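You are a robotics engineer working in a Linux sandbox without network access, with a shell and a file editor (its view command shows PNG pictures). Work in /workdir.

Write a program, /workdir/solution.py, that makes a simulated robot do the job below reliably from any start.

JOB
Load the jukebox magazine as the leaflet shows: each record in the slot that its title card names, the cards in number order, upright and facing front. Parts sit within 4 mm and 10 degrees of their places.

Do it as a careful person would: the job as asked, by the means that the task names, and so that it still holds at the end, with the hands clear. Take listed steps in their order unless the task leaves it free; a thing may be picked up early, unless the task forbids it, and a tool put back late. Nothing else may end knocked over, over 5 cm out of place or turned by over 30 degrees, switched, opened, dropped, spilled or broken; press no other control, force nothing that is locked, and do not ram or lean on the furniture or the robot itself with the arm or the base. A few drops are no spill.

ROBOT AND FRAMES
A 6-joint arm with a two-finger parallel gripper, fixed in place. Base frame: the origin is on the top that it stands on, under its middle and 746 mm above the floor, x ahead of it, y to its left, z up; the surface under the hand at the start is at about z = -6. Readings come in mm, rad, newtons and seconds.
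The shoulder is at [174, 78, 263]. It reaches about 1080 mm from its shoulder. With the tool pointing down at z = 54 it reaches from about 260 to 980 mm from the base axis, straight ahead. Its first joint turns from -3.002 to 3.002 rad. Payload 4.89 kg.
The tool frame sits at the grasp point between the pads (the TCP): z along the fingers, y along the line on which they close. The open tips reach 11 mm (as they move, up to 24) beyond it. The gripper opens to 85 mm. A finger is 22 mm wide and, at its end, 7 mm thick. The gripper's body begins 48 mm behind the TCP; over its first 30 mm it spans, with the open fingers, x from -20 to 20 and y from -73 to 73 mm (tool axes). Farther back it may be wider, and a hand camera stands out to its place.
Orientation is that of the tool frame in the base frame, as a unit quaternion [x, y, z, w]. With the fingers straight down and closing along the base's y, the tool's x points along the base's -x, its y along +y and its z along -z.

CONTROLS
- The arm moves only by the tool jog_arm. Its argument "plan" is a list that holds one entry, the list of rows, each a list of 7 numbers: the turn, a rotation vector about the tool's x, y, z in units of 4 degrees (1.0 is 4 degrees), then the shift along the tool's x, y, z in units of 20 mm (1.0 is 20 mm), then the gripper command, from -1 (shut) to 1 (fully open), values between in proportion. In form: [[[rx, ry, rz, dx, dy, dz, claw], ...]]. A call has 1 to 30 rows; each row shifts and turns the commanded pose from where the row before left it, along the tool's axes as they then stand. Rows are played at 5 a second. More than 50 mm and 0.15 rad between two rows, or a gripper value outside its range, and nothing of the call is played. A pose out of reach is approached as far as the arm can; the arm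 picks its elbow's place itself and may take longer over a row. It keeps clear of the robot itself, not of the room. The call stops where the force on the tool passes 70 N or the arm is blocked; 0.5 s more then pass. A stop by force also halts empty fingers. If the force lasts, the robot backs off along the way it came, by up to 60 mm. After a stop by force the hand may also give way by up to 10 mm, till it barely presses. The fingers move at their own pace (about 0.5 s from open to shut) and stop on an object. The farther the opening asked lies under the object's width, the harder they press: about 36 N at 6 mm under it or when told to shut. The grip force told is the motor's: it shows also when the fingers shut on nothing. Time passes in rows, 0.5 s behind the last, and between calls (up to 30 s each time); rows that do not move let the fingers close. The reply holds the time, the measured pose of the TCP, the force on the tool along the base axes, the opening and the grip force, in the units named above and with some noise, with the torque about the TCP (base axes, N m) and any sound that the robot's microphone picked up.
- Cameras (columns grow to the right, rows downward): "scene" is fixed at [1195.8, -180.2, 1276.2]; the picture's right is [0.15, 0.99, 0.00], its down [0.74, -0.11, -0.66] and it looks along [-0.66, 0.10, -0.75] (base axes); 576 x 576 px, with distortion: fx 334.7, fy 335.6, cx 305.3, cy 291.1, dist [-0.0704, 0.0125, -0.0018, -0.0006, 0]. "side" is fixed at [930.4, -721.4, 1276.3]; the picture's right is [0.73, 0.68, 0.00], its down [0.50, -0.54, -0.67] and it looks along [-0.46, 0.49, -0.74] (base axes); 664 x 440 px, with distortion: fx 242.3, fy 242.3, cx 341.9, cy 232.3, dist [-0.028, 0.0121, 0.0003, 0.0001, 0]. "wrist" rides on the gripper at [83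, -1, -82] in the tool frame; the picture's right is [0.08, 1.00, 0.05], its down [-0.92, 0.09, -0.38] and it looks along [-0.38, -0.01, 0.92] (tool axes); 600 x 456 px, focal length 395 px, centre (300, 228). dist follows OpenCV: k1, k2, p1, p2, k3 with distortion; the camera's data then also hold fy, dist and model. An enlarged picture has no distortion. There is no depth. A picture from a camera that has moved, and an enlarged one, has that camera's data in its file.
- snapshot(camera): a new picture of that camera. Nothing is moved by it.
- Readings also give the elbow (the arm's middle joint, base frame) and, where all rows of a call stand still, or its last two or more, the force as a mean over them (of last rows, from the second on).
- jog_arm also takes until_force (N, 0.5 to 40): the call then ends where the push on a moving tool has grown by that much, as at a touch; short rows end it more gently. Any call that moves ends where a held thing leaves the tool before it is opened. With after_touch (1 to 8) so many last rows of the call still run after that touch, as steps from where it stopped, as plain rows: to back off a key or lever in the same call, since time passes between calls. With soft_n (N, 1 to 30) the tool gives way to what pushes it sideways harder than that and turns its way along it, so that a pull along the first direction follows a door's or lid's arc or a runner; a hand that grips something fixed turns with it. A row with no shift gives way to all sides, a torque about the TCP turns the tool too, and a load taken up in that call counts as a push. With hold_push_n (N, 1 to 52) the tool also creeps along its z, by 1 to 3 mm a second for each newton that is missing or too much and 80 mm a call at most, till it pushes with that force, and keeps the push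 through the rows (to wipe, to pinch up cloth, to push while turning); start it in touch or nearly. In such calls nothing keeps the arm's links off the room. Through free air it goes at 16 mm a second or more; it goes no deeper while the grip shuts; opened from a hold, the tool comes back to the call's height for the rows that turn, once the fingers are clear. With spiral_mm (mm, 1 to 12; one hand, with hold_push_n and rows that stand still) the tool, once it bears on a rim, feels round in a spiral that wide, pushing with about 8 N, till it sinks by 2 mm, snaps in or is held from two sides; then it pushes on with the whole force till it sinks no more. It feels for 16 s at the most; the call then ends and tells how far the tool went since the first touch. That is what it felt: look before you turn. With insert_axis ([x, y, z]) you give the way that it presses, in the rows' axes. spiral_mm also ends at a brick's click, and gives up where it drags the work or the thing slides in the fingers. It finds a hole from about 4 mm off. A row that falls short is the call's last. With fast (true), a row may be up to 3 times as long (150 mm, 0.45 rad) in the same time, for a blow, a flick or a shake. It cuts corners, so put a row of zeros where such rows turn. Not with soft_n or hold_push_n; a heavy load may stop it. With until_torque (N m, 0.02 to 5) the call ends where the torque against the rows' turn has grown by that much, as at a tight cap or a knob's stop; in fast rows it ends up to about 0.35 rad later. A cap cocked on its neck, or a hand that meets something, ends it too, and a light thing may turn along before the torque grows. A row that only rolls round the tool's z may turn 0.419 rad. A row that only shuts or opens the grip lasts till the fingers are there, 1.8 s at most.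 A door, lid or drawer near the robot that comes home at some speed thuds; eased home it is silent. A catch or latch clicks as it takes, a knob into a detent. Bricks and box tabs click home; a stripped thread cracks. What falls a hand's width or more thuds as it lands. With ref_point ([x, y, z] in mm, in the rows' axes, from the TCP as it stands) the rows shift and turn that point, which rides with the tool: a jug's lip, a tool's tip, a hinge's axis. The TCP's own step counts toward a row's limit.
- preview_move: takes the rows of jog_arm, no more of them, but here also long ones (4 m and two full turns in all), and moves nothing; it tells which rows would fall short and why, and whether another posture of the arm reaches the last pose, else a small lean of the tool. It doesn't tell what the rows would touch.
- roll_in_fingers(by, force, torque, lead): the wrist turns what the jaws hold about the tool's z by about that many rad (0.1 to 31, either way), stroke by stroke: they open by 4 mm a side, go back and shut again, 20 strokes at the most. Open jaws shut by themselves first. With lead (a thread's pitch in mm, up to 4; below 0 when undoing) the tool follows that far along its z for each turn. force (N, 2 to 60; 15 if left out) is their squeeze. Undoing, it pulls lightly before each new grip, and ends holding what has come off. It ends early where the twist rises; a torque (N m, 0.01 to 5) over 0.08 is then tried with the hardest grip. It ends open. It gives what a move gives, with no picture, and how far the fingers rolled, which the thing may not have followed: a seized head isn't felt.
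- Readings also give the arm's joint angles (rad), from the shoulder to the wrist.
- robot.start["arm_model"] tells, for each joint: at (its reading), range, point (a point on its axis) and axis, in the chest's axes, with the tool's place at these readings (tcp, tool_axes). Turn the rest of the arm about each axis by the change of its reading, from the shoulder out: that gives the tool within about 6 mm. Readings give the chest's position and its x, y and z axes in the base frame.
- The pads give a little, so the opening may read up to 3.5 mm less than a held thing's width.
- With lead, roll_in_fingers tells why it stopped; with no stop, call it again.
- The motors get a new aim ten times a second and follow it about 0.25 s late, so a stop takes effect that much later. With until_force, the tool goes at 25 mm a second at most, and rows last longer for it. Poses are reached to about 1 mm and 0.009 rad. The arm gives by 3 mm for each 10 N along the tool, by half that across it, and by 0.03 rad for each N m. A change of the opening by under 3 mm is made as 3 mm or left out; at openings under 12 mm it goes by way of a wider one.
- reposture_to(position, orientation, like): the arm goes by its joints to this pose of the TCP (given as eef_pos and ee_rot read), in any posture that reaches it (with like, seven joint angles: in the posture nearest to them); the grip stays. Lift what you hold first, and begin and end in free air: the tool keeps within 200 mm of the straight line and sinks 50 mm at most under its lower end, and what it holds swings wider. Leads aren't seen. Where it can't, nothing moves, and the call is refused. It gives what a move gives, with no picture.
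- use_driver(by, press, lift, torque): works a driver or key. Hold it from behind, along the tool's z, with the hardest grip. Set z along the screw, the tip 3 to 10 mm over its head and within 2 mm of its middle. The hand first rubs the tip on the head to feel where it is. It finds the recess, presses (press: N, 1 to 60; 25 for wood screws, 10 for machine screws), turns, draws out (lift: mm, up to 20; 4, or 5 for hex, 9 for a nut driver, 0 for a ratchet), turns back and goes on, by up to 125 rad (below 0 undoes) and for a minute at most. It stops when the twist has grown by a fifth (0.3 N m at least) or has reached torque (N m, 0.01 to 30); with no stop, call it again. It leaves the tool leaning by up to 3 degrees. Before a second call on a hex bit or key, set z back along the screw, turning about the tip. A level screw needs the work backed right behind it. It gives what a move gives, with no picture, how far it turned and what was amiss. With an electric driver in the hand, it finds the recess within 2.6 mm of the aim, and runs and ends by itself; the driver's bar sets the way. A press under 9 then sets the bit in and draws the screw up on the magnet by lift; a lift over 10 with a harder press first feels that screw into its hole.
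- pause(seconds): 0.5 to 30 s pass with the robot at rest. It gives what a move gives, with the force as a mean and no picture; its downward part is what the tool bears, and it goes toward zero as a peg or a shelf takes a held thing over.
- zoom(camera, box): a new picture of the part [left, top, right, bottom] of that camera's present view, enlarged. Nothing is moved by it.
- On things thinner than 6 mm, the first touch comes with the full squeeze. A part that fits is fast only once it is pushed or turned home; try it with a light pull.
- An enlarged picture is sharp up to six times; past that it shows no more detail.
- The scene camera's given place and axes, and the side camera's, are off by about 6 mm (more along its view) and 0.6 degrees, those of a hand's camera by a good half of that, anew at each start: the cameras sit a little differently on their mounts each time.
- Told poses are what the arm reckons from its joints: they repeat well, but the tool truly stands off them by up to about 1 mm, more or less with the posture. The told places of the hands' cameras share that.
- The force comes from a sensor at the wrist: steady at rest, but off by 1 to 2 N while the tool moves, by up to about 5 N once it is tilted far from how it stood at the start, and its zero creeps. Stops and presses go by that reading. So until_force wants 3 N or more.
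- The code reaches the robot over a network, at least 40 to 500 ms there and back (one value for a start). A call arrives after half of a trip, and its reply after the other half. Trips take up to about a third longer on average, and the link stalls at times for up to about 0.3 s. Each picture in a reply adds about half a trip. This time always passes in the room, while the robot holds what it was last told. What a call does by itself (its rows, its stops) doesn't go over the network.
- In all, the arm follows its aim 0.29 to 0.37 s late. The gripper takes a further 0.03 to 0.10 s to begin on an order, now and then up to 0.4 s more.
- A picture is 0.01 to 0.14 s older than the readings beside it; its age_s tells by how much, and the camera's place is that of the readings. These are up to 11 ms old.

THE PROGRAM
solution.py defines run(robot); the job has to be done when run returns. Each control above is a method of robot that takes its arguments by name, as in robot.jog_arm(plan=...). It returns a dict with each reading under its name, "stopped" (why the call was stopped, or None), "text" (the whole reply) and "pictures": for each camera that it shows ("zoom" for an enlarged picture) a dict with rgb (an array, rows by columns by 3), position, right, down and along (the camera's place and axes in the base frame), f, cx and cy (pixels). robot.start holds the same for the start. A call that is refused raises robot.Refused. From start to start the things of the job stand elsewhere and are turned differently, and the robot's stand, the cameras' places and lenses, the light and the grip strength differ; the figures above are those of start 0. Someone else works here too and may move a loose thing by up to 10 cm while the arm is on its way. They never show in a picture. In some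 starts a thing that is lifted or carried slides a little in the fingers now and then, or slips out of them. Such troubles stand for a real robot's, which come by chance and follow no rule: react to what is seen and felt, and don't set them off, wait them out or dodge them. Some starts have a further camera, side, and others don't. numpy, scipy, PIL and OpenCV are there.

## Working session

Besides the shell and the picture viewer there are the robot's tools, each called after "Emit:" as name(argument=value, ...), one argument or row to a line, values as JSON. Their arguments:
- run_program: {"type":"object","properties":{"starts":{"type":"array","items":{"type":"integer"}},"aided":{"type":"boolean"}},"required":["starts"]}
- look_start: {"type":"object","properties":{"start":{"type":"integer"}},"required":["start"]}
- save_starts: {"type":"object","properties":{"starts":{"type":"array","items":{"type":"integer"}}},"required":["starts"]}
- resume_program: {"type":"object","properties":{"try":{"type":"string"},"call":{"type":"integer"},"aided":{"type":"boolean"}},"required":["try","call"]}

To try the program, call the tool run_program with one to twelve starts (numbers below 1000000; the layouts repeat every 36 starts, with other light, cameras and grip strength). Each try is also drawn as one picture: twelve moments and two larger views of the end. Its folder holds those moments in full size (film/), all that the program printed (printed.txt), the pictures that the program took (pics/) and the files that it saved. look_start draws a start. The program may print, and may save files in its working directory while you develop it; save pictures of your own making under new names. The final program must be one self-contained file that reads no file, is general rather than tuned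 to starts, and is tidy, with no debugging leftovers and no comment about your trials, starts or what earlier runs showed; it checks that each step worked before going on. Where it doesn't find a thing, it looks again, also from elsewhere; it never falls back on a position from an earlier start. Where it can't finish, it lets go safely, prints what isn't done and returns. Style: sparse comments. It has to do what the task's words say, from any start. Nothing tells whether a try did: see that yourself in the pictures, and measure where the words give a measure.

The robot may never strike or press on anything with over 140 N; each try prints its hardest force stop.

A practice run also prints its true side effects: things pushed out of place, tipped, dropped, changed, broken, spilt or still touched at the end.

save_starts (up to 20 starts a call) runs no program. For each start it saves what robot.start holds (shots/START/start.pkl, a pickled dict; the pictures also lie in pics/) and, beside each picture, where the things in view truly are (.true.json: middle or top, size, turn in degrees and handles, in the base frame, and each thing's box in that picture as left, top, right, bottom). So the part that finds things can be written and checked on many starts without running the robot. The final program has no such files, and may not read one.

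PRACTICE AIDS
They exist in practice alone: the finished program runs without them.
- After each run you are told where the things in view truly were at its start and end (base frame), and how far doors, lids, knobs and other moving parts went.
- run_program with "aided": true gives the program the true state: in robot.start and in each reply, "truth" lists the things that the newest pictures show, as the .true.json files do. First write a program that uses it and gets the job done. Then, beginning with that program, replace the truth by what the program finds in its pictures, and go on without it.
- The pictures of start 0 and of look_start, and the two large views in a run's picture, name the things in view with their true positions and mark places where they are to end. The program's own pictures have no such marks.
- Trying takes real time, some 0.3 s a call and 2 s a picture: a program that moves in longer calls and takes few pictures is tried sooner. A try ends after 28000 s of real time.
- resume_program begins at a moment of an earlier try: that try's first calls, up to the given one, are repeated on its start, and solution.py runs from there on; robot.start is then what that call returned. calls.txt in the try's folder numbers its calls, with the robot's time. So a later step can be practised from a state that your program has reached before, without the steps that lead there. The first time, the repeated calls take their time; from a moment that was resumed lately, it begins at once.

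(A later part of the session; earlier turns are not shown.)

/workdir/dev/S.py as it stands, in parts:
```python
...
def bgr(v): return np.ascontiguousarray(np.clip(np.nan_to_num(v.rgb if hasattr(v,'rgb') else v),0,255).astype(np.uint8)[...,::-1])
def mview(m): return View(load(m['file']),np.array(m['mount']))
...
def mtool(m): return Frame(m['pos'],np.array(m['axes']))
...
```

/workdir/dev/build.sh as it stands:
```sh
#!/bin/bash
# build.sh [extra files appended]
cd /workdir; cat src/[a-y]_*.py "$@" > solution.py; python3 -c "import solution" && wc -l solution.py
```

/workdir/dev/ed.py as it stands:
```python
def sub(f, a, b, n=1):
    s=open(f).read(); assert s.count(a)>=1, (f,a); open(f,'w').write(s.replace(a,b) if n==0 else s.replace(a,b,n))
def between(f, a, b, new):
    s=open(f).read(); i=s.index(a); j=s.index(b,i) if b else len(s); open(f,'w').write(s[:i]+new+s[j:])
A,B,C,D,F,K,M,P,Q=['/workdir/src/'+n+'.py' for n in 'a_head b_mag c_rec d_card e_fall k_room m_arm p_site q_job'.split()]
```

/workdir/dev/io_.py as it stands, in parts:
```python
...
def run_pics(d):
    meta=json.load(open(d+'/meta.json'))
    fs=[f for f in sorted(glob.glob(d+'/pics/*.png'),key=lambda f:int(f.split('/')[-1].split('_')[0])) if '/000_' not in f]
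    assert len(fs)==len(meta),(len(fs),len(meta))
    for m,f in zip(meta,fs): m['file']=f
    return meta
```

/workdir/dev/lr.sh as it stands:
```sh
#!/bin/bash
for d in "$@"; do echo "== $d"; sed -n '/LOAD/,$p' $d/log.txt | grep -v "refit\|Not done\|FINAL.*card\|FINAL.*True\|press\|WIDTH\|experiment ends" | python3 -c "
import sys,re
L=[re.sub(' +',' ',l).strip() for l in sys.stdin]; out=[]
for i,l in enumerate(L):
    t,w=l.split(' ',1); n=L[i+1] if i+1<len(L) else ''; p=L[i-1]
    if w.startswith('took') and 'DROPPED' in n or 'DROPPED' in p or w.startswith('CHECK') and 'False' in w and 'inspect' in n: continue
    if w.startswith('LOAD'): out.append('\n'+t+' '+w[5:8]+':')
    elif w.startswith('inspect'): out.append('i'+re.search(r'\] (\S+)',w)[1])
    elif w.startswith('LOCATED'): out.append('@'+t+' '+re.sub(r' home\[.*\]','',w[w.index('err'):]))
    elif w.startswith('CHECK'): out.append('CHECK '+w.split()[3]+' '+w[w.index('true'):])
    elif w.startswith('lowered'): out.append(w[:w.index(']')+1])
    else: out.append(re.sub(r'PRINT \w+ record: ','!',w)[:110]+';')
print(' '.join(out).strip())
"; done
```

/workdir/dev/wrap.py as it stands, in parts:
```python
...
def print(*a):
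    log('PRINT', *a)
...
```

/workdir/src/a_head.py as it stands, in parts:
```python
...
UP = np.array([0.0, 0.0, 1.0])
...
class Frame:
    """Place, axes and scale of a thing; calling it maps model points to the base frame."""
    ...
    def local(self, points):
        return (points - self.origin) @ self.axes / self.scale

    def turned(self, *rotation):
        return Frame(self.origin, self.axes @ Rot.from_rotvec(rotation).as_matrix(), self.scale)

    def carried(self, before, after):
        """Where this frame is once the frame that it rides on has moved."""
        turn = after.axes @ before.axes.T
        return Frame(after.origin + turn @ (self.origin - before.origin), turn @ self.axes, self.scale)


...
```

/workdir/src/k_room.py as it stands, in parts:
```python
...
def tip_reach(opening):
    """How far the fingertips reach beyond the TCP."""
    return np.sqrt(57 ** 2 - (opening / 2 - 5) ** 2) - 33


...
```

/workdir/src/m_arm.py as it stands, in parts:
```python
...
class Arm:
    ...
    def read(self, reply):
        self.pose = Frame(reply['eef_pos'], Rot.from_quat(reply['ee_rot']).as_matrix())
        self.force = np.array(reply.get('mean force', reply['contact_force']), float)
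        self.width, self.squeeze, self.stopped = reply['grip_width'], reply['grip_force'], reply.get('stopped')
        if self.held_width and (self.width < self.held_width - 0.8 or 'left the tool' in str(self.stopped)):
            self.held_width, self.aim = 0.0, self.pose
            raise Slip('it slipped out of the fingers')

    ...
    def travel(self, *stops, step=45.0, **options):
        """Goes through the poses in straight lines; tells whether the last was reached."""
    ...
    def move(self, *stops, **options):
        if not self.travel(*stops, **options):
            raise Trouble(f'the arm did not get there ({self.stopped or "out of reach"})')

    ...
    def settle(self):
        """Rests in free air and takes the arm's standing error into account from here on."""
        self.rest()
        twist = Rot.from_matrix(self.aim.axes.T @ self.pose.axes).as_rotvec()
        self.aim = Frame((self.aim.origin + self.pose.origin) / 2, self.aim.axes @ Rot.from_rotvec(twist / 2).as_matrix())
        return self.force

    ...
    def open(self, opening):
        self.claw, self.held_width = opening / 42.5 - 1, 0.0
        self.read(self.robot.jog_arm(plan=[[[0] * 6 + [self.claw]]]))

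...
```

Emit:
run_program(
  starts=[10,0,21],
  aided=true,
)

```text
start 10: the program ran to its end; ended at 731 s after 422 calls; force stops 0; side effects: jm record4 on the floor; picture: runs/033_start10/film.png
truly, at the start (base frame, mm): red record middle [351.0, -768.0, 102.0], turned -91.0 degrees; red title card middle [327.0, -264.0, 27.0], turned 89.0 degrees; yellow record middle [432.0, -790.0, 102.0], turned 89.0 degrees; yellow title card middle [440.0, -162.0, 27.0], turned 89.0 degrees; green record middle [232.0, -735.0, 102.0], turned 89.0 degrees; green title card middle [382.0, -266.0, 27.0], turned 89.0 degrees; blue record middle [311.0, -757.0, 102.0], turned -91.0 degrees; blue title card middle [329.0, -160.0, 27.0], turned 89.0 degrees; orange record middle [272.0, -746.0, 102.0], turned 89.0 degrees; orange title card middle [384.0, -161.0, 27.0], turned 89.0 degrees; purple record middle [391.0, -779.0, 102.0], turned 89.0 degrees; purple title card middle [437.0, -267.0, 27.0], turned 89.0 degrees; magazine leaflet middle [68.0, -466.0, 139.0], turned 80.0 degrees; record magazine middle [345.0, -479.0, 32.0], turned 93.0 degrees
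truly, at the end (base frame, mm): red record middle [304.0, -593.0, 102.0], turned -176.0 degrees; red title card middle [327.0, -264.0, 27.0], turned 89.0 degrees; yellow record middle [302.0, -539.0, 101.0], turned 2.0 degrees; yellow title card middle [438.0, -162.0, 27.0], turned 89.0 degrees; green record middle [301.0, -519.0, 102.0], turned 3.0 degrees; green title card middle [382.0, -266.0, 27.0], turned 89.0 degrees; blue record middle [298.0, -470.0, 102.0], turned -177.0 degrees; blue title card middle [329.0, -160.0, 27.0], turned 89.0 degrees; orange record middle [191.0, -1746.0, -739.0], turned 112.0 degrees; orange title card middle [384.0, -161.0, 27.0], turned 89.0 degrees; purple record middle [293.0, -374.0, 102.0], turned 3.0 degrees; purple title card middle [437.0, -267.0, 27.0], turned 89.0 degrees; record magazine middle [344.0, -479.0, 32.0], turned 93.0 degrees; magazine leaflet middle [68.0, -466.0, 139.0], turned 80.0 degrees

start 0: the program ran to its end; ended at 826 s after 503 calls; force stops 0; side effects: jm record1 on the floor; jm record4 on the floor; jm record3 was dropped, not set down; jm record1 was dropped, not set down; jm record4 was dropped, not set down; jm record0 was dropped, not set down; picture: runs/033_start0/film.png
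truly, at the start (base frame, mm): red record middle [756.0, -406.0, 93.0], turned 129.0 degrees; red title card middle [449.0, -18.0, 20.0], turned 129.0 degrees; yellow record middle [865.0, -355.0, 93.0], turned 129.0 degrees; yellow title card middle [468.0, 128.0, 20.0], turned 129.0 degrees; green record middle [683.0, -440.0, 93.0], turned 129.0 degrees; green title card middle [490.0, 15.0, 20.0], turned 129.0 degrees; blue record middle [792.0, -389.0, 93.0], turned 129.0 degrees; blue title card middle [385.0, 60.0, 20.0], turned 129.0 degrees; orange record middle [718.0, -424.0, 93.0], turned 129.0 degrees; orange title card middle [427.0, 94.0, 20.0], turned 129.0 degrees; purple record middle [828.0, -372.0, 93.0], turned 129.0 degrees; purple title card middle [532.0, 49.0, 20.0], turned 129.0 degrees; magazine leaflet middle [460.0, -414.0, 121.0], turned 119.0 degrees; record magazine middle [603.0, -179.0, 25.0], turned 118.0 degrees
truly, at the end (base frame, mm): red record middle [612.0, -291.0, 93.0], turned 28.0 degrees; red title card middle [449.0, -18.0, 20.0], turned 129.0 degrees; yellow record middle [1519.0, -292.0, -745.0], turned -171.0 degrees; yellow title card middle [468.0, 128.0, 20.0], turned 129.0 degrees; green record middle [580.0, -231.0, 93.0], turned 28.0 degrees; green title card middle [490.0, 15.0, 20.0], turned 129.0 degrees; blue record middle [559.0, -190.0, 93.0], turned 28.0 degrees; blue title card middle [385.0, 60.0, 20.0], turned 129.0 degrees; orange record middle [1440.0, -1161.0, -745.0], turned 89.0 degrees; purple record middle [515.0, -108.0, 93.0], turned 29.0 degrees; purple title card middle [532.0, 49.0, 20.0], turned 129.0 degrees; record magazine middle [603.0, -179.0, 25.0], turned 118.0 degrees

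start 21: the program ran to its end; ended at 1409 s after 856 calls; force stops 0; side effects: jm record3 was dropped, not set down; picture: runs/033_start21/film.png
truly, at the start (base frame, mm): red record middle [768.0, -393.0, 98.0], turned 130.0 degrees; red title card middle [456.0, -15.0, 20.0], turned 130.0 degrees; yellow record middle [885.0, -336.0, 98.0], turned 130.0 degrees; yellow title card middle [475.0, 144.0, 20.0], turned 130.0 degrees; green record middle [688.0, -431.0, 98.0], turned 130.0 degrees; green title card middle [501.0, 23.0, 20.0], turned 130.0 degrees; blue record middle [807.0, -374.0, 98.0], turned 130.0 degrees; blue title card middle [386.0, 70.0, 20.0], turned 130.0 degrees; orange record middle [728.0, -412.0, 98.0], turned 130.0 degrees; orange title card middle [431.0, 107.0, 20.0], turned 130.0 degrees; purple record middle [846.0, -355.0, 98.0], turned 130.0 degrees; purple title card middle [545.0, 60.0, 20.0], turned 130.0 degrees
truly, at the end (base frame, mm): red record middle [622.0, -299.0, 98.0], turned -144.0 degrees; red title card middle [456.0, -15.0, 20.0], turned 130.0 degrees; yellow record middle [597.0, -253.0, 98.0], turned 28.0 degrees; yellow title card middle [475.0, 144.0, 20.0], turned 130.0 degrees; green record middle [586.0, -230.0, 98.0], turned 28.0 degrees; green title card middle [501.0, 23.0, 20.0], turned 130.0 degrees; blue record middle [815.0, -99.0, -8.0], turned 115.0 degrees; blue title card middle [386.0, 70.0, 20.0], turned 130.0 degrees; orange record middle [710.0, -419.0, 43.0], turned 4.0 degrees; orange title card middle [431.0, 107.0, 20.0], turned 130.0 degrees; purple record middle [515.0, -95.0, 98.0], turned 27.0 degrees; purple title card middle [545.0, 60.0,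 20.0], turned 130.0 degrees; record magazine middle [610.0, -174.0, 25.0], turned 118.0 degrees
```

```bash
cd /workdir && dev/lr.sh runs/033_*
```

```text
== runs/033_start0
70.5 red: DROPPED 7 23; i0.86 i0.88 @121.7 err [-0.1 0. 0.2] at [-278.4 11.2 41.2] tilt 91 yaw 11 chose (2, 180) [0.7 0. 0.7] 24 [ 0. 0. 32.]; took 2.0 2.0 [29.7, 29.9] 2.0 [-0.6 -0.1 0.2] inhand [-0.3 -0.2 76.6] tilt 91; lowered True [-0.7 -0.1 -0.7] CHECK True true [ 1.2 -0.3 0.2] tilt 89 yaw -90 
167.2 yel: DROPPED 18 23; i0.23 i0.24 i0.23 i0.29 i0.19 i0.21 i0.19 !it was not found again; 
287.6 gre: DROPPED 5 23; i0.70 i0.63 @343.7 err [-0.1 -0.6 0.2] at [-190.8 108.3 62.7] tilt 91 yaw 12 chose (0, 180) [ 0.7 20. 1.2] 24 [ 0.3 0. 32. ]; took 2.0 2.0 [29.7, 30.2] 2.0 [-0.3 -1.3 0.1] inhand [-1. -0.2 76.9] tilt 91; lowered True [-0.2 -1. -1.2] CHECK True true [0.1 0.2 0.2] tilt 90 yaw -90 
389.0 blu: DROPPED 7 23; i0.95 i0.91 @440.6 err [0.1 0.3 0.6] at [-280.5 -29.2 41.2] tilt 91 yaw 11 chose (0, 180) [ 0.4 20.1 0.6] 24 [ 0.3 0. 32. ]; took 2.0 2.0 [30.1, 29.6] 2.0 [-0.2 -1.1 0. ] inhand [-0.3 -0.1 77.5] tilt 90; lowered True [-0.7 -0.8 0. ] CHECK True true [-0.8 -0.6 0.2] tilt 90 yaw -90 
485.9 ora: DROPPED 8 23; i0.28 i0.31 i0.28 i0.31 i0.28 i0.29 i0.13 i0.14 i0.30 i0.28 !it was not found again; 
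647.1 pur: DROPPED 6 23; i0.80 i0.79 @703.0 err [ 0. -0. 1.2] at [-293.7 -13. -10.9] tilt 0 yaw 12 chose None None None None; chose (1, 18) [33.1 0. -0.6] 79 None; took 70.0 70.0 [0.1, 20.3] 69.7 [1.4 7.2 4.2] inhand [ 0.2 49.5 11.8] tilt 0; LAY; chose (1, 9) [90.4 0.1 -0.7] 82 None; i0.99 i0.84 @771.6 err [-0.4 -0.4 0.5] at [-282.5 -92. -10.9] tilt 0 yaw 70 chose (72, 216) [29.4 0.4 52.3] 35 [ 0.7 0.7 15. ]; took 2.0 2.0 [35.6, 29.6] 2.0 [ 0.2 -2.1 -1.1] inhand [-0.1 1.2 96.3] tilt 38; lowered True [ 0.6 -0.7 2.2] CHECK True true [-1.6 -0.3 0.2] tilt 89 yaw -89 FINAL yellow record False true [-482.3 -818.2 -856.8] tilt 180 yaw 71; FINAL orange record False true [-1348.7 -329.2 -856.8] tilt 180 yaw -29;
== runs/033_start10
69.5 red: DROPPED 12 21; i0.97 i0.91 @125.0 err [ 0.2 -0.6 0.8] at [-146.8 -1.2 34.1] tilt 97 yaw 169 chose (0, 204) [-6.6 19.9 -7.7] 24 [ 0.3 0. 32. ]; took 1.9 1.9 [83.9, 83.9] 2.0 [ 1.2 -1.3 0. ] inhand [ 1. 0.3 80.1] tilt 98; lowered True [-0.7 0. 1.2] CHECK True true [ 0.2 -0.6 0. ] tilt 91 yaw 90 
171.6 yel: DROPPED 5 21; i0.91 i0.93 @224.7 err [-1.1 0.1 -1. ] at [-311.8 -27.6 41. ] tilt 87 yaw -5 chose (8, 180) [-1.1 20. -3. ] 24 [ 0.3 0. 22. ]; took 1.9 1.9 [84.2, 84.0] 2.0 [ 3.2 -0.4 0. ] inhand [ 0.3 0.7 88.8] tilt 87; lowered True [ 0.1 -0.8 1.3] CHECK True true [-0.3 -1. 0. ] tilt 90 yaw -90 
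271.3 gre: DROPPED 5 21; i0.77 i0.71 @325.5 err [-0.2 -0.8 -1.5] at [-248. 160.5 41. ] tilt 93 yaw -4 chose (1, 180) [-0.1 -0. 2.7] 24 [ 0. 0. 32.]; took 1.9 1.9 [83.8, 84.0] 2.0 [-0. 0.1 -0.3] inhand [ 1.2 0.1 78.4] tilt 93; lowered True [-0.6 0.4 0.2] CHECK True true [-1.5 -1.1 0. ] tilt 90 yaw -90 
372.0 blu: DROPPED 18 21; i0.27 i0.88 @430.2 err [-0. -0.4 -1.1] at [ 57.8 -114.4 -38.2] tilt 166 yaw 87 chose (172, 192) [-78.2 14. -50.3] 23 [ 1.4 0.7 15. ]; took 1.9 1.9 [91.2, 84.0] 2.0 [ 3.8 -1.9 -1. ] inhand [ 1.6 0.1 98.4] tilt 138; lowered True [ 0.3 -0.2 2.3] CHECK True true [-0.9 -0.5 0. ] tilt 90 yaw 90 
482.9 ora: DROPPED 6 21; i0.17 i0.07 i0.37 i0.39 i0.14 i0.17 i0.27 i0.20 !it was not found again; 
627.5 pur: DROPPED 8 21; i0.88 i0.90 @683.9 err [ 0.3 0.1 -0.4] at [-298.9 12.3 41. ] tilt 87 yaw -4 chose (0, 180) [-1.1 20. -2.9] 24 [ 0.3 0. 32. ]; took 1.9 1.9 [83.9, 84.0] 2.0 [ 1.7 -1. -0.8] inhand [ 0.6 0.3 79.3] tilt 87; lowered True [-0.1 0. 1.6] CHECK True true [-1.6 -0.3 0. ] tilt 90 yaw -90 FINAL orange record False true [-1306. 167.8 -833. ] tilt 0 yaw 19;
== runs/033_start21
64.7 red: DROPPED 18 24; i0.24 i0.70 i0.99 @130.5 err [1. 0.3 1. ] at [ 65. -126.3 -46.2] tilt 9 yaw -115 chose None None None None; chose (2, 18) [-50. 5.5 6.5] 84 None; took 74.9 74.9 [0.3, 16.8] 75.5 [-2.6 0.3 10.2] inhand [-0.2 54.7 13.6] tilt 9; LAY; chose (0, 6) [-50.4 -0.1 0.5] 87 None; !1.0447058823529414 is not a number from -1 to 1; i0.22 i0.84 i0.87 @204.6 err [ 0.4 -0.6 0.7] at [101.5 66.9 4.8] tilt 0 yaw -117 chose (185, 216) [-6.3 0.3 52.4] 23 [ 0.7 0.7 15. ]; took 2.1 2.1 [61.4, 55.3] 2.0 [ 0.7 -0.8 1.9] inhand [ 3.1 0.2 105.6] tilt 38; lowered True [ 0.5 -0.7 5. ] CHECK True true [ 0.3 -1. -0.4] tilt 90 yaw 90 
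256.0 yel: DROPPED 12 24; i0.86 i0.98 @306.9 err [0.1 0.3 2.1] at [-206.7 -180. -32.1] tilt 18 yaw 55 chose None None None None; chose (0, 18) [-20.6 6.2 17.3] 84 None; took 75.1 75.1 [0.1, 16.7] 75.5 [ 0.2 -0.3 2.9] inhand [ 0.3 54.2 9.1] tilt 18; LAY; chose (0, 6) [-21.4 0.1 0.2] 87 None; !1.0494117647058823 is not a number from -1 to 1; i0.25 i0.83 i0.90 @385.9 err [ 0.4 -0.3 0.6] at [102.3 68.8 4.8] tilt 0 yaw 57 chose (16, 216) [20. 0.5 52.9] 48 [ 1.8 0.7 32. ]; took 2.1 2.1 [61.9, 54.6] 2.0 [ 0.5 -1.2 2.5] inhand [ 2.8 0.9 86.5] tilt 37; lowered True [-0.2 -0.8 4.1] CHECK True true [-0.4 -0.2 -0.4] tilt 90 yaw -90 
438.9 gre: DROPPED 6 24; i0.83 i0.74 @489.9 err [ 0. -0.4 0.9] at [-191.7 117.8 62.4] tilt 77 yaw -10 chose (1, 228) [ -4.5 19.6 -13.3] 24 [ 0.3 0. 32. ]; took 2.1 2.1 [55.8, 56.1] 2.0 [-0.1 0. 0.7] inhand [ 1.2 -0.5 85.2] tilt 77; lowered True [-0.3 -0.1 0.5] CHECK True true [ 0.9 -0.6 -0.4] tilt 90 yaw -91 
535.0 blu: DROPPED 18 24; i0.58 i1.00 @589.0 err [ 0.7 -0.8 1. ] at [ -27.7 -165.9 -59.5] tilt 0 yaw -3 chose None None None None; chose (3, 18) [93.8 0.1 -0.4] 84 None; !the fingers did not close on it; i0.60 i1.00 @647.3 err [ 0.9 -0.7 1.2] at [ -28.5 -167.5 -59.5] tilt 0 yaw -3 chose None None None None; chose (5, 16) [128. 0.4 -0.2] 84 None; !the fingers did not close on it; i0.66 i1.00 @706.9 err [ 1.2 -0.3 0.5] at [ -30.3 -168.8 -59.5] tilt 0 yaw -3 chose None None None None; chose (0, 14) [-102.9 0.1 0.3] 84 None; STOP load/load/fetch/grab/take/take/open/_jog stopped in row 1: the held thing left the tool; the commanded po; !the fingers did not close on it; i0.65 i1.00 @764.2 err [ 0.6 -0.4 1. ] at [ -27.7 -170.1 -59.5] tilt 0 yaw -3 chose None None None None; chose (5, 12) [152. 0.5 -0.1] 84 None; STOP load/load/fetch/grab/take/take/open/_jog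 stopped in row 1: the held thing left the tool; the commanded po; !the fingers did not close on it; i0.57 i1.00 @828.0 err [1.4 0. 1.6] at [ -26.8 -164.2 -59.5] tilt 0 yaw -3 chose None None None None; chose (8, 11) [186. 0.5 0.3] 84 None; !the fingers did not close on it; i0.58 i1.00 @892.2 err [ 1. -0.7 1.1] at [ -26.8 -164.2 -59.5] tilt 0 yaw -3 chose None None None None; chose None None None None; !the fingers cannot get at it; 
897.7 ora: DROPPED 18 24; i0.19 i0.15 i0.52 i1.00 @979.3 err [0.7 0. 1.9] at [ 93.5 -260.1 -58.5] tilt 1 yaw -114 chose None None None None; chose (0, 18) [-4.7 0.2 0.5] 84 None; took 75.1 75.1 [0.8, 18.2] 75.5 [-0.4 1. 10.1] inhand [ 0.3 54. 14.5] tilt 1; LAY; chose (0, 12) [-4.4 0. -0.6] 87 None; !1.0494117647058823 is not a number from -1 to 1; i0.66 i0.85 @1047.1 err [ 1.1 -0.9 0.8] at [-250. 65.2 -11.3] tilt 0 yaw -114 chose None None None None; chose (1, 18) [-135.5 0. 0.4] 84 None; !the fingers did not close on it; i0.67 i0.86 @1103.5 err [ 0.3 -0.9 0.6] at [-253. 65.7 -11.3] tilt 0 yaw -114 chose None None None None; chose (0, 16) [31.2 -0.1 -0.4] 84 None; took 75.1 75.1 [0.1, 17.4] 75.5 [1.1 3.9 7.4] inhand [ 1.1 55. 15.4] tilt 0; LAY; chose (0, 12) [31.2 -0.3 -0.7] 87 None; !1.0494117647058823 is not a number from -1 to 1; i0.66 i0.85 @1164.0 err [ 0.9 -0.9 0.6] at [-248.3 66.4 -11.3] tilt 0 yaw -114 chose None None None None; chose (1, 18) [-142.2 -0. 0.4] 84 None; !the fingers did not close on it; i0.66 i0.87 @1221.6 err [ 0.7 -0.6 0.9] at [-250.4 66.4 -11.3] tilt 0 yaw -113 chose None None None None; chose (2, 17) [-122.1 -0.2 0.5] 84 None; took 75.7 75.7 [1.7, 15.4] 75.5 [-1.7 -8.6 4.9] inhand [ 0.8 53.6 10.7] tilt 0; LAY; chose (0, 12) [-122.8 0.2 -0.8] 88 None; !1.0635294117647058 is not a number from -1 to 1; i0.65 i0.87 @1283.9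 err [ 1.3 -1.2 0.8] at [-248.3 68.5 -11.3] tilt 0 yaw -114 chose None None None None; chose (0, 18) [ 7.2 -0.1 -0.4] 84 None; took 74.9 74.9 [0.1, 18.1] 75.5 [5.8 7.7 7.9] inhand [ 0.4 54.9 14.4] tilt 0; LAY; chose (0, 12) [ 7.4 -0.1 -1. ] 87 None; !1.0447058823529414 is not a number from -1 to 1; 
1311.7 pur: DROPPED 6 24; i0.67 i0.82 @1361.9 err [ 0.5 -0.4 1.9] at [-254.6 -76.2 40.6] tilt 88 yaw 12 chose (0, 180) [-0.8 20. -1.4] 24 [ 0.3 0. 32. ]; took 2.1 2.1 [55.8, 55.7] 2.0 [ 0.1 -0.4 1.8] inhand [ 0.5 0.5 85.8] tilt 89; lowered True [-0.5 -1.3 -0. ] CHECK True true [-0.4 -0.6 -0.4] tilt 90 yaw -91 FINAL blue record False true [ -38.8 -250. -100.5] tilt 0 yaw -3; FINAL orange record False true [-308.8 -22.3 -52.3] tilt 0 yaw -114;
```

```bash
cd /workdir && export OMP_NUM_THREADS=1; python3 - <<'P'
exec(open('/workdir/dev/off.py').read())
ms=[m for m in run_pics('/workdir/runs/033_start21') if m['tag'].endswith('grab/take') and m['part'][:3] in('blu','ora')]
print(len(ms))
ims=[cv2.resize(bgr(mview(m)),(400,304),interpolation=cv2.INTER_AREA) for m in [ms[0],ms[2],ms[5],ms[6]]]
cv2.imwrite('/tmp/t22.png',np.hstack(ims))
for m in ms: print(m['part'][:3], mtool(m).local(np.array(m['truth'][m['part']]['centre'])), m['truth'][m['part']]['size'], m['mag'][4].__round__(3))
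P
awk '$2>589 && $2<615' runs/033_start21/calls.txt | tr '\n' ';'; sed -n '/    def take(self, part/,/    def grab/p' src/q_job.py; sed -n '/    def open/,$p' src/m_arm.py
```

```text
11
blu [ 0.9  53.99 87.7 ] [184.0, 184.0, 2.0] 1.055
blu [-1.04 55.21 87.71] [184.0, 184.0, 2.0] 1.055
blu [-0.02 53.63 86.92] [184.0, 184.0, 2.0] 1.055
blu [ 1.08 55.35 87.3 ] [184.0, 184.0, 2.0] 1.055
blu [-0.33 54.9  88.77] [184.0, 184.0, 2.0] 1.055
ora [ 0.09 52.86 88.38] [184.0, 184.0, 2.0] 1.055
ora [-0.55 54.35 87.88] [184.0, 184.0, 2.0] 1.055
ora [ 0.12 55.13 87.49] [184.0, 184.0, 2.0] 1.055
ora [-1.42 54.4  87.37] [184.0, 184.0, 2.0] 1.055
ora [ 0.57 53.61 87.37] [184.0, 184.0, 2.0] 1.055
ora [ 2.28 54.23 87.68] [184.0, 184.0, 2.0] 1.055
365 589.1 s zoom;366 594.5 s jog_arm;367 595.3 s preview_move;368 597.2 s jog_arm;369 601.1 s jog_arm;370 602.2 s pause;371 602.3 s zoom;372 605.9 s jog_arm;373 608.2 s jog_arm;374 609.3 s jog_arm;375 611.3 s jog_arm;376 613.3 s jog_arm;    def take(self, part, grasp):
        arm = self.arm
        self.in_vain.append(grasp.pose)
        arm.open(grasp.opening)
        self.glide(part, grasp.pose + -self.standoff * grasp.way)
        bands = part.frame(self.bands[:, :, None] + grid(0, np.arange(-3, 3.1, 0.5), 0))
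        if likeness(self.eyes.picture().sample(bands), part.colour).max((1, 2)).mean() < 0.55:
            raise Trouble('it is no longer where it was')
        arm.move(grasp.pose + -(grasp.grip[2] + 4 if grasp.grip else 6) * grasp.way, step=5, until_force=8)
        arm.travel(grasp.pose + (0 if grasp.grip else 6) * grasp.way, step=4 if grasp.grip else 1.5, until_force=5)
        if (arm.pose.origin - grasp.pose.origin) @ grasp.way < (-3 if grasp.grip else 0):
            raise Trouble('a finger came down on something')
        arm.take(grasp.width, grasp.rise)
        part.grip, self.in_vain = grasp.grip, []
        part.frame += grasp.pose.axes[:, 1] * grasp.pose.local(arm.pose.origin)[1]

    def grab(self, part, grasps):
    def open(self, opening):
        self.claw, self.held_width = opening / 42.5 - 1, 0.0
        self.read(self.robot.jog_arm(plan=[[[0] * 6 + [self.claw]]]))

    def take(self, width, rise=0.0):
        """Closes the fingers gently on a part of this width; one that lies askew between them is lifted by rise to align it."""
        opening = width - 3 if width > 6 else 0
        self.open(opening)
        if rise:
            self.move(self.aim + rise * UP, step=5, until_force=15)
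        felt = self.width
        if not opening + 1 < felt < width + 3:
            raise Trouble('the fingers did not close on it')
        if self.squeeze > 22 and not rise:
            self.open(max(felt - 1.6, 0.4))
        self.held_width = felt

    def withdraw(self):
        """Loosens the fingers and draws them back."""
        self.open(min(self.width + 7, 85))
        self.travel(self.aim + -30 * self.aim.axes[:, 2], step=6, until_force=20)
```

View /tmp/t22.png

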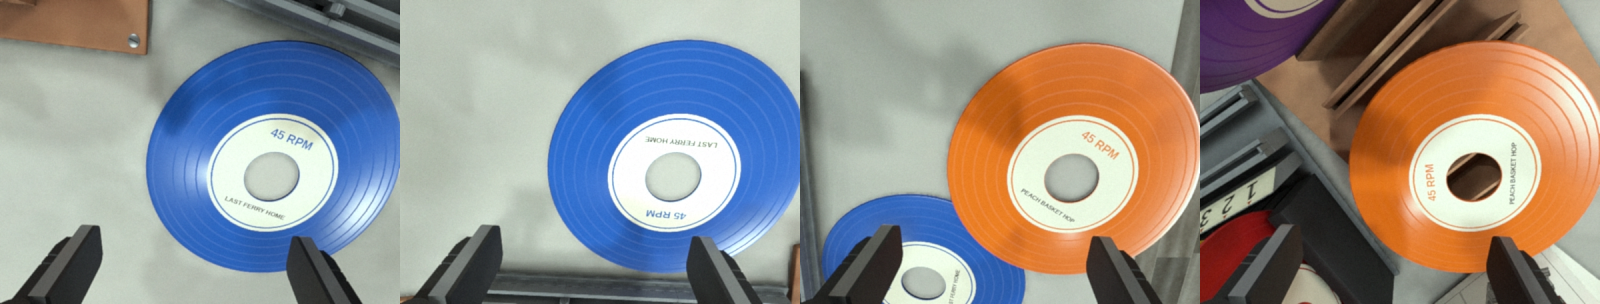

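```bash
cd /workdir && cat > dev/expH.py <<'P'

def run(robot):
    class R:
        start = dict(robot.pause(seconds=0.5)); start['arm_model'] = dict(point=[[60.0, 0.0, 0.0]])
        def __getattr__(self, n): return getattr(robot, n)
    arm = Arm(R()); arm.open(84.5); top = arm.pose
    def truth():
        r = robot.snapshot(camera='wrist'); t = [t for t in r['truth'] if t['name'] == 'blue record'][0]
        return np.array(t['centre']), t
    c, t = truth(); print(t['foot_top_z'], top.origin, top.axes[2].round(3))
    def show(tag): print('  ', tag, 'z %.1f tip %.1f w %.1f g %.0f' % (arm.pose.origin[2], arm.pose.origin[2] - tip_reach(arm.width), arm.width, arm.squeeze), (arm.force @ arm.pose.axes).round(0), 'tilt %.3f' % arm.pose.axes[2, 1], str(arm.stopped)[17:45])
    for back, target, roll in [(0, 72.5, 0), (1.5, 72.5, 0), (3, 72.5, 0), (0, 73.7, 0), (0, 72.5, 0.015), (0, 72.5, -0.015), (-3, 72.5, 0)]:
        c, t = truth(); top = top + (c - top(0, 54, 0)) * [1, 1, 0]; p = top.turned(roll, 0, 0)
        print(back, target, roll)
        arm.move(p, p + -68 * UP, step=15); arm.travel(p + -82 * UP, step=1.5, until_force=5); show('touch')
        if back: arm.travel(arm.aim + back * UP)
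        arm.open(target); show('close')
        arm.travel(arm.aim + 25 * UP, step=8); show('lift %s' % truth()[1]['foot_top_z'])
        arm.travel(arm.aim + -24 * UP, step=8); arm.open(84.5); arm.move(top)
P
dev/build.sh dev/expH.py
```

```text
1591 solution.py
```

Emit:
resume_program(
  try="033_start21",
  call=371,
  aided=true,
)

```text
start 21: the program crashed; ended at 616 s after 12 calls; force stops 0; side effects: jm record3 was dropped, not set down; picture: runs/034_start21/film.png
truly, at the start (base frame, mm): red record middle [768.0, -393.0, 98.0], turned 130.0 degrees; red title card middle [456.0, -15.0, 20.0], turned 130.0 degrees; yellow record middle [885.0, -336.0, 98.0], turned 130.0 degrees; yellow title card middle [475.0, 144.0, 20.0], turned 130.0 degrees; green record middle [688.0, -431.0, 98.0], turned 130.0 degrees; green title card middle [501.0, 23.0, 20.0], turned 130.0 degrees; blue record middle [807.0, -374.0, 98.0], turned 130.0 degrees; blue title card middle [386.0, 70.0, 20.0], turned 130.0 degrees; orange record middle [728.0, -412.0, 98.0], turned 130.0 degrees; orange title card middle [431.0, 107.0, 20.0], turned 130.0 degrees; purple record middle [846.0, -355.0, 98.0], turned 130.0 degrees; purple title card middle [545.0, 60.0, 20.0], turned 130.0 degrees
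truly, at the end (base frame, mm): red record middle [619.0, -295.0, 98.0], turned -161.0 degrees; red title card middle [456.0, -15.0, 20.0], turned 130.0 degrees; yellow record middle [597.0, -253.0, 98.0], turned 28.0 degrees; yellow title card middle [475.0, 144.0, 20.0], turned 130.0 degrees; green record middle [586.0, -230.0, 98.0], turned 28.0 degrees; green title card middle [501.0, 23.0, 20.0], turned 130.0 degrees; blue record middle [817.0, -99.0, -8.0], turned 115.0 degrees; blue title card middle [386.0, 70.0, 20.0], turned 130.0 degrees; orange record middle [725.0, -414.0, 98.0], turned 130.0 degrees; orange title card middle [431.0, 107.0, 20.0], turned 130.0 degrees; purple record middle [845.0, -356.0, 98.0], turned 130.0 degrees; purple title card middle [545.0, 60.0, 20.0], turned 130.0 degrees; record magazine middle [610.0, -174.0, 25.0], turned 118.0 degrees
[-9.0, -7.0] [ 855.  -138.5   79.2] [-0.004  0.009 -1.   ]
0 72.5 0
   touch z 3.7 tip -6.1 w 85.3 g 0 [ 0.  1. -2.] tilt -0.001 : the force on the tool chan
   close z 9.6 tip -5.0 w 72.8 g 3 [ 0. -1. -8.] tilt -0.004 
   lift [-9.0, -7.0] z 28.4 tip 13.7 w 72.3 g 0 [0. 0. 0.] tilt 0.008 
Traceback (most recent call last):
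  File "solution.py", line 1591, in run
    arm.travel(arm.aim + -24 * UP, step=8); arm.open(84.5); arm.move(top)
                                                            ~~~~~~~~^^^^^
  File "solution.py", line 761, in move
    raise Trouble(f'the arm did not get there ({self.stopped or "out of reach"})')
<run_path>.Trouble: the arm did not get there (out of reach)
```

```bash
cd /workdir && python3 - <<'P'
exec(open('/workdir/dev/ed.py').read())
H='/workdir/dev/expH.py'
sub(H,"arm.travel(arm.aim + -24 * UP, step=8); arm.open(84.5); arm.move(top)","arm.travel(arm.aim + -19 * UP, step=8); arm.open(84.5); arm.travel(top); arm.settle()")
sub(H,"    for back, target","""    for w in (84.5, 78, 72.5):
        arm.open(w); p = top + -110 * top.axes[:, 1]; arm.move(p, p + -60 * UP, step=15); arm.travel(p + -85 * UP, step=1.5, until_force=5); show('bare'); arm.travel(p)
    arm.open(84.5)
    for back, target""")
P
dev/build.sh dev/expH.py
```

```text
1594 solution.py
```

Emit:
resume_program(
  try="033_start21",
  call=371,
  aided=true,
)

```text
start 21: the program ran to its end; ended at 720 s after 89 calls; force stops 0; side effects: jm record3 was dropped, not set down; picture: runs/035_start21/film.png
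truly, at the start (base frame, mm): red record middle [768.0, -393.0, 98.0], turned 130.0 degrees; red title card middle [456.0, -15.0, 20.0], turned 130.0 degrees; yellow record middle [885.0, -336.0, 98.0], turned 130.0 degrees; yellow title card middle [475.0, 144.0, 20.0], turned 130.0 degrees; green record middle [688.0, -431.0, 98.0], turned 130.0 degrees; green title card middle [501.0, 23.0, 20.0], turned 130.0 degrees; blue record middle [807.0, -374.0, 98.0], turned 130.0 degrees; blue title card middle [386.0, 70.0, 20.0], turned 130.0 degrees; orange record middle [728.0, -412.0, 98.0], turned 130.0 degrees; orange title card middle [431.0, 107.0, 20.0], turned 130.0 degrees; purple record middle [846.0, -355.0, 98.0], turned 130.0 degrees; purple title card middle [545.0, 60.0, 20.0], turned 130.0 degrees
truly, at the end (base frame, mm): red record middle [619.0, -295.0, 98.0], turned -161.0 degrees; red title card middle [456.0, -15.0, 20.0], turned 130.0 degrees; yellow record middle [597.0, -253.0, 98.0], turned 28.0 degrees; yellow title card middle [475.0, 144.0, 20.0], turned 130.0 degrees; green record middle [586.0, -230.0, 98.0], turned 28.0 degrees; green title card middle [501.0, 23.0, 20.0], turned 130.0 degrees; blue record middle [811.0, -94.0, -8.0], turned 115.0 degrees; blue title card middle [386.0, 70.0, 20.0], turned 130.0 degrees; orange record middle [725.0, -414.0, 98.0], turned 130.0 degrees; orange title card middle [431.0, 107.0, 20.0], turned 130.0 degrees; purple record middle [845.0, -356.0, 98.0], turned 130.0 degrees; purple title card middle [545.0, 60.0, 20.0], turned 130.0 degrees; record magazine middle [610.0, -174.0, 25.0], turned 118.0 degrees
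[-9.0, -7.0] [ 855.2 -138.7   79.3] [-0.004  0.009 -1.   ]
   bare z 3.9 tip -5.8 w 85.5 g 0 [ 0.  1. -2.] tilt 0.006 : the force on the tool chan
   bare z 6.9 tip -5.7 w 78.5 g 0 [ 1.  1. -2.] tilt 0.007 : the force on the tool chan
   bare z 8.9 tip -5.8 w 72.3 g 0 [ 1.  1. -2.] tilt 0.013 : the force on the tool chan
0 72.5 0
   touch z 4.3 tip -5.8 w 84.5 g 0 [ 0.  1. -2.] tilt 0.007  the force on the tool chang
   close z 9.5 tip -4.9 w 73.3 g 4 [-0. -2. -9.] tilt -0.003 
   lift [-9.0, -7.0] z 22.0 tip 7.3 w 72.3 g 0 [ 0.  0. -0.] tilt 0.007  the held thing left the too
1.5 72.5 0
   touch z 4.2 tip -5.9 w 84.5 g 0 [ 1.  1. -2.] tilt 0.004  the force on the tool chang
   close z 9.7 tip -4.9 w 72.8 g 3 [ 1. -0. -6.] tilt -0.003 
   lift [-9.0, -7.0] z 20.4 tip 5.7 w 72.3 g 0 [-0.  0.  0.] tilt 0.006  the held thing left the too
3 72.5 0
   touch z 3.8 tip -6.2 w 84.8 g 1 [ 0.  1. -2.] tilt -0.001 : the force on the tool chan
   close z 10.0 tip -4.4 w 73.3 g 2 [ 1. -1. -5.] tilt 0.004 
   lift [-9.0, -7.0] z 31.3 tip 16.7 w 72.8 g 0 [ 0. -0.  0.] tilt 0.013 
0 73.7 0
   touch z 4.6 tip -5.4 w 84.8 g 0 [ 0.  1. -2.] tilt 0.013  the force on the tool chang
   close z 8.5 tip -5.5 w 74.4 g 3 [ 1. -1. -6.] tilt 0.002 
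   lift [-9.0, -7.0] z 28.9 tip 14.8 w 74.1 g 0 [0. 0. 0.] tilt 0.013 
0 72.5 0.015
   touch z 3.7 tip -6.1 w 85.3 g 1 [-0.  0. -2.] tilt -0.003  the force on the tool chang
   close z 10.5 tip -4.5 w 71.5 g 7 [ 0.  2. -9.] tilt -0.006 
   lift [-9.0, -7.0] z 22.1 tip 7.8 w 73.6 g 0 [ 0.  0. -0.] tilt -0.006  the held thing left the too
0 72.5 -0.015
   touch z 4.7 tip -5.1 w 85.3 g 0 [ 0.  1. -2.] tilt 0.020 : the force on the tool chan
   close z 10.3 tip -4.5 w 72.0 g 5 [-0. -2. -9.] tilt 0.006 
   lift [-9.0, -7.0] z 20.9 tip 5.8 w 71.2 g 0 [-0.  0. -0.] tilt 0.022  the held thing left the too
-3 72.5 0
   touch z 4.1 tip -5.7 w 85.3 g 0 [-0.  1. -2.] tilt 0.008 : the force on the tool chan
   close z 10.1 tip -4.6 w 72.3 g 10 [  1.  -0. -14.] tilt -0.003 
   lift [-9.0, -7.0] z 21.4 tip 7.3 w 74.1 g 0 [0. 0. 0.] tilt 0.016  the held thing left the too
```

```bash
cd /workdir && python3 - <<'P'
exec(open('/workdir/dev/ed.py').read())
H='/workdir/dev/expH.py'
between(H,"    for w in (84.5",None,'''    for lean, mid, target in [(0, 78, 72), (0.12, 0, 70), (0.45, 0, 70), (0.45, 78, 70), (0, 0, 66), (0.8, 0, 70)]:
        c, t = truth(); top = top + (c - top(0, 54, 0)) * [1, 1, 0]
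        corner = Frame(top(0, 0, 10), top.axes); p = (top + -11 * np.sign(lean) * top.axes[:, 0] * 0.7).carried(corner, corner.turned(0, -lean, 0))
        print(lean, mid, target)
        arm.travel(p, p + -66 * UP, step=15); arm.travel(p + -84 * UP, step=1.5, until_force=5); show('touch')
        if mid:
            arm.travel(arm.aim + 2.5 * UP); arm.open(mid); arm.travel(arm.aim + 1.5 * UP); show('mid')
        arm.open(target); show('close')
        arm.travel(arm.aim + 25 * UP, step=3); show('lift %s' % truth()[1]['foot_top_z'])
        if arm.squeeze > 5: arm.travel(arm.aim + -19 * UP, step=8)
        arm.open(84.5); arm.travel(top); arm.settle()
''')
P
dev/build.sh dev/expH.py
```

```text
1594 solution.py
```

Emit:
resume_program(
  try="033_start21",
  call=371,
  aided=true,
)

```text
start 21: the program ran to its end; ended at 696 s after 64 calls; force stops 0; side effects: jm record3 was dropped, not set down; picture: runs/036_start21/film.png
truly, at the start (base frame, mm): red record middle [768.0, -393.0, 98.0], turned 130.0 degrees; red title card middle [456.0, -15.0, 20.0], turned 130.0 degrees; yellow record middle [885.0, -336.0, 98.0], turned 130.0 degrees; yellow title card middle [475.0, 144.0, 20.0], turned 130.0 degrees; green record middle [688.0, -431.0, 98.0], turned 130.0 degrees; green title card middle [501.0, 23.0, 20.0], turned 130.0 degrees; blue record middle [807.0, -374.0, 98.0], turned 130.0 degrees; blue title card middle [386.0, 70.0, 20.0], turned 130.0 degrees; orange record middle [728.0, -412.0, 98.0], turned 130.0 degrees; orange title card middle [431.0, 107.0, 20.0], turned 130.0 degrees; purple record middle [846.0, -355.0, 98.0], turned 130.0 degrees; purple title card middle [545.0, 60.0, 20.0], turned 130.0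 degrees
truly, at the end (base frame, mm): red record middle [625.0, -301.0, 98.0], turned -147.0 degrees; red title card middle [456.0, -15.0, 20.0], turned 130.0 degrees; yellow record middle [599.0, -254.0, 98.0], turned 28.0 degrees; yellow title card middle [475.0, 144.0, 20.0], turned 130.0 degrees; green record middle [588.0, -232.0, 98.0], turned 28.0 degrees; green title card middle [501.0, 23.0, 20.0], turned 130.0 degrees; blue record middle [818.0, -99.0, -8.0], turned 115.0 degrees; blue title card middle [386.0, 70.0, 20.0], turned 130.0 degrees; orange record middle [725.0, -414.0, 98.0], turned 130.0 degrees; orange title card middle [431.0, 107.0, 20.0], turned 130.0 degrees; purple record middle [845.0, -356.0, 98.0], turned 130.0 degrees; purple title card middle [545.0, 60.0, 20.0], turned 130.0 degrees; record magazine middle [612.0, -175.0, 25.0], turned 118.0 degrees
[-9.0, -7.0] [ 855.2 -138.7   79.3] [-0.004  0.009 -1.   ]
0 78 72
   touch z 3.7 tip -6.1 w 85.3 g 0 [-0.  1. -2.] tilt 0.001 : the force on the tool chan
   mid z 7.2 tip -5.4 w 78.5 g 0 [-0.  0.  0.] tilt 0.004 
   close z 10.1 tip -4.6 w 72.3 g 1 [ 0.  0. -4.] tilt 0.001 
   lift [-9.0, -7.0] z 33.3 tip 18.6 w 72.3 g 0 [ 0. -0.  0.] tilt 0.003 
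0.12 0 70
   touch z 5.6 tip -4.5 w 84.5 g 0 [ 0.  0. -1.] tilt 0.005 : the force on the tool chan
   close z 10.7 tip -4.3 w 71.5 g 58 [ 0. -2. -8.] tilt 0.001 
   lift [-9.0, -7.0] z 10.3 tip -4.5 w 72.0 g 5 [ 0.  2. -6.] tilt 0.004  the held thing left the too
0.45 0 70
   touch z 63.7 tip 53.9 w 85.3 g 0 [1. 1. 1.] tilt -0.035 : the arm was blocked (forea
   close z 63.8 tip 48.3 w 69.9 g 0 [1. 0. 1.] tilt -0.035 
   lift [-9.0, -7.0] z 88.7 tip 73.2 w 69.9 g 0 [1. 1. 1.] tilt -0.035 
0.45 78 70
   touch z 64.4 tip 54.6 w 85.3 g 0 [1. 0. 1.] tilt -0.037 : the arm was blocked (forea
   mid z 68.3 tip 55.6 w 78.0 g 0 [1. 1. 1.] tilt -0.038 
   close z 68.3 tip 52.8 w 69.9 g 0 [1. 0. 1.] tilt -0.038 
   lift [-9.0, -7.0] z 94.0 tip 78.5 w 69.9 g 0 [1. 1. 1.] tilt -0.038 
0 0 66
   touch z 3.7 tip -6.1 w 85.3 g 0 [ 0.  1. -2.] tilt -0.000 : the force on the tool chan
   close z 12.2 tip -4.6 w 65.3 g 6 [ -0.  -0. -12.] tilt -0.006 
   lift [-9.0, -7.0] z 15.6 tip -0.7 w 67.1 g 0 [ 0.  0. -0.] tilt 0.011  the held thing left the too
0.8 0 70
   touch z 113.3 tip 103.2 w 84.5 g 0 [3. 0. 1.] tilt -0.041 : the arm was blocked (forea
   close z 113.4 tip 98.1 w 70.5 g 0 [3. 0. 1.] tilt -0.041 
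   lift [-9.0, -7.0] z 138.0 tip 122.7 w 70.5 g 0 [3. 1. 2.] tilt -0.041
```

```bash
cd /workdir && python3 - <<'P'
exec(open('/workdir/dev/ed.py').read())
H='/workdir/dev/expH.py'
sub(H,"[(0, 78, 72), (0.12, 0, 70), (0.45, 0, 70), (0.45, 78, 70), (0, 0, 66), (0.8, 0, 70)]","[(-0.12, 0, 72.5), (-0.3, 0, 71), (-0.3, 0, 69), (-0.45, 0, 70), (-0.45, 78, 70)]")
P
dev/build.sh dev/expH.py
```

```text
1594 solution.py
```

Emit:
resume_program(
  try="033_start21",
  call=371,
  aided=true,
)

```text
start 21: the program ran to its end; ended at 671 s after 52 calls; force stops 0; side effects: none; picture: runs/037_start21/film.png
truly, at the start (base frame, mm): red record middle [768.0, -393.0, 98.0], turned 130.0 degrees; red title card middle [456.0, -15.0, 20.0], turned 130.0 degrees; yellow record middle [885.0, -336.0, 98.0], turned 130.0 degrees; yellow title card middle [475.0, 144.0, 20.0], turned 130.0 degrees; green record middle [688.0, -431.0, 98.0], turned 130.0 degrees; green title card middle [501.0, 23.0, 20.0], turned 130.0 degrees; blue record middle [807.0, -374.0, 98.0], turned 130.0 degrees; blue title card middle [386.0, 70.0, 20.0], turned 130.0 degrees; orange record middle [728.0, -412.0, 98.0], turned 130.0 degrees; orange title card middle [431.0, 107.0, 20.0], turned 130.0 degrees; purple record middle [846.0, -355.0, 98.0], turned 130.0 degrees; purple title card middle [545.0, 60.0, 20.0], turned 130.0 degrees
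truly, at the end (base frame, mm): red record middle [619.0, -295.0, 98.0], turned -161.0 degrees; red title card middle [456.0, -15.0, 20.0], turned 130.0 degrees; yellow record middle [597.0, -253.0, 98.0], turned 28.0 degrees; yellow title card middle [475.0, 144.0, 20.0], turned 130.0 degrees; green record middle [586.0, -230.0, 98.0], turned 28.0 degrees; green title card middle [501.0, 23.0, 20.0], turned 130.0 degrees; blue record middle [817.0, -96.0, -8.0], turned 114.0 degrees; blue title card middle [386.0, 70.0, 20.0], turned 130.0 degrees; orange record middle [725.0, -414.0, 98.0], turned 130.0 degrees; orange title card middle [431.0, 107.0, 20.0], turned 130.0 degrees; purple record middle [845.0, -356.0, 98.0], turned 130.0 degrees; purple title card middle [545.0, 60.0, 20.0], turned 130.0 degrees; record magazine middle [610.0, -174.0, 25.0], turned 118.0 degrees
[-9.0, -7.0] [ 855.2 -138.7   79.3] [-0.004  0.009 -1.   ]
-0.12 0 72.5
   touch z 4.8 tip -5.0 w 85.3 g 0 [-0.  1. -1.] tilt -0.002 : the force on the tool chan
   close z 9.7 tip -5.1 w 72.0 g 8 [ 1. -2. -8.] tilt -0.000 
   lift [11.0, 14.0] z 29.6 tip 14.8 w 72.0 g 5 [-0.  0. -0.] tilt 0.005 
-0.3 0 71
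   touch z 7.2 tip -2.9 w 84.5 g 0 [ 1.  0. -2.] tilt 0.006 : the force on the tool chan
   close z 11.1 tip -3.7 w 72.0 g 3 [ 2. -2. -7.] tilt 0.001 
   lift [-9.0, -7.0] z 32.4 tip 17.4 w 71.5 g 0 [ 0. -0. -1.] tilt 0.014 
-0.3 0 69
   touch z 7.4 tip -2.7 w 84.5 g 0 [ 1.  1. -3.] tilt 0.011  the force on the tool chang
   close z 12.0 tip -3.0 w 71.5 g 18 [ 2. -1. -9.] tilt 0.007 
   lift [11.0, 15.0] z 32.4 tip 17.4 w 71.5 g 18 [ 0. -0. -1.] tilt 0.011 
-0.45 0 70
   touch z 7.5 tip -2.3 w 85.3 g 0 [ 1.  0. -3.] tilt 0.002  the force on the tool chang
   close z 12.0 tip -2.8 w 72.0 g 17 [  3.  -0. -10.] tilt -0.001 
   lift [-9.0, -7.0] z 26.2 tip 10.7 w 69.9 g 0 [ 1. -0. -1.] tilt 0.009  the held thing left the too
-0.45 78 70
   touch z 7.8 tip -2.0 w 85.3 g 0 [ 1. -0. -2.] tilt 0.005  the force on the tool chang
   mid z 11.1 tip -1.6 w 78.0 g 0 [ 1. -0. -2.] tilt 0.010 
   close z 12.3 tip -2.8 w 71.2 g 3 [ 1. -1. -4.] tilt 0.008 
   lift [15.0, 18.0] z 36.2 tip 21.1 w 71.2 g 4 [ 0. -0. -1.] tilt 0.010
```

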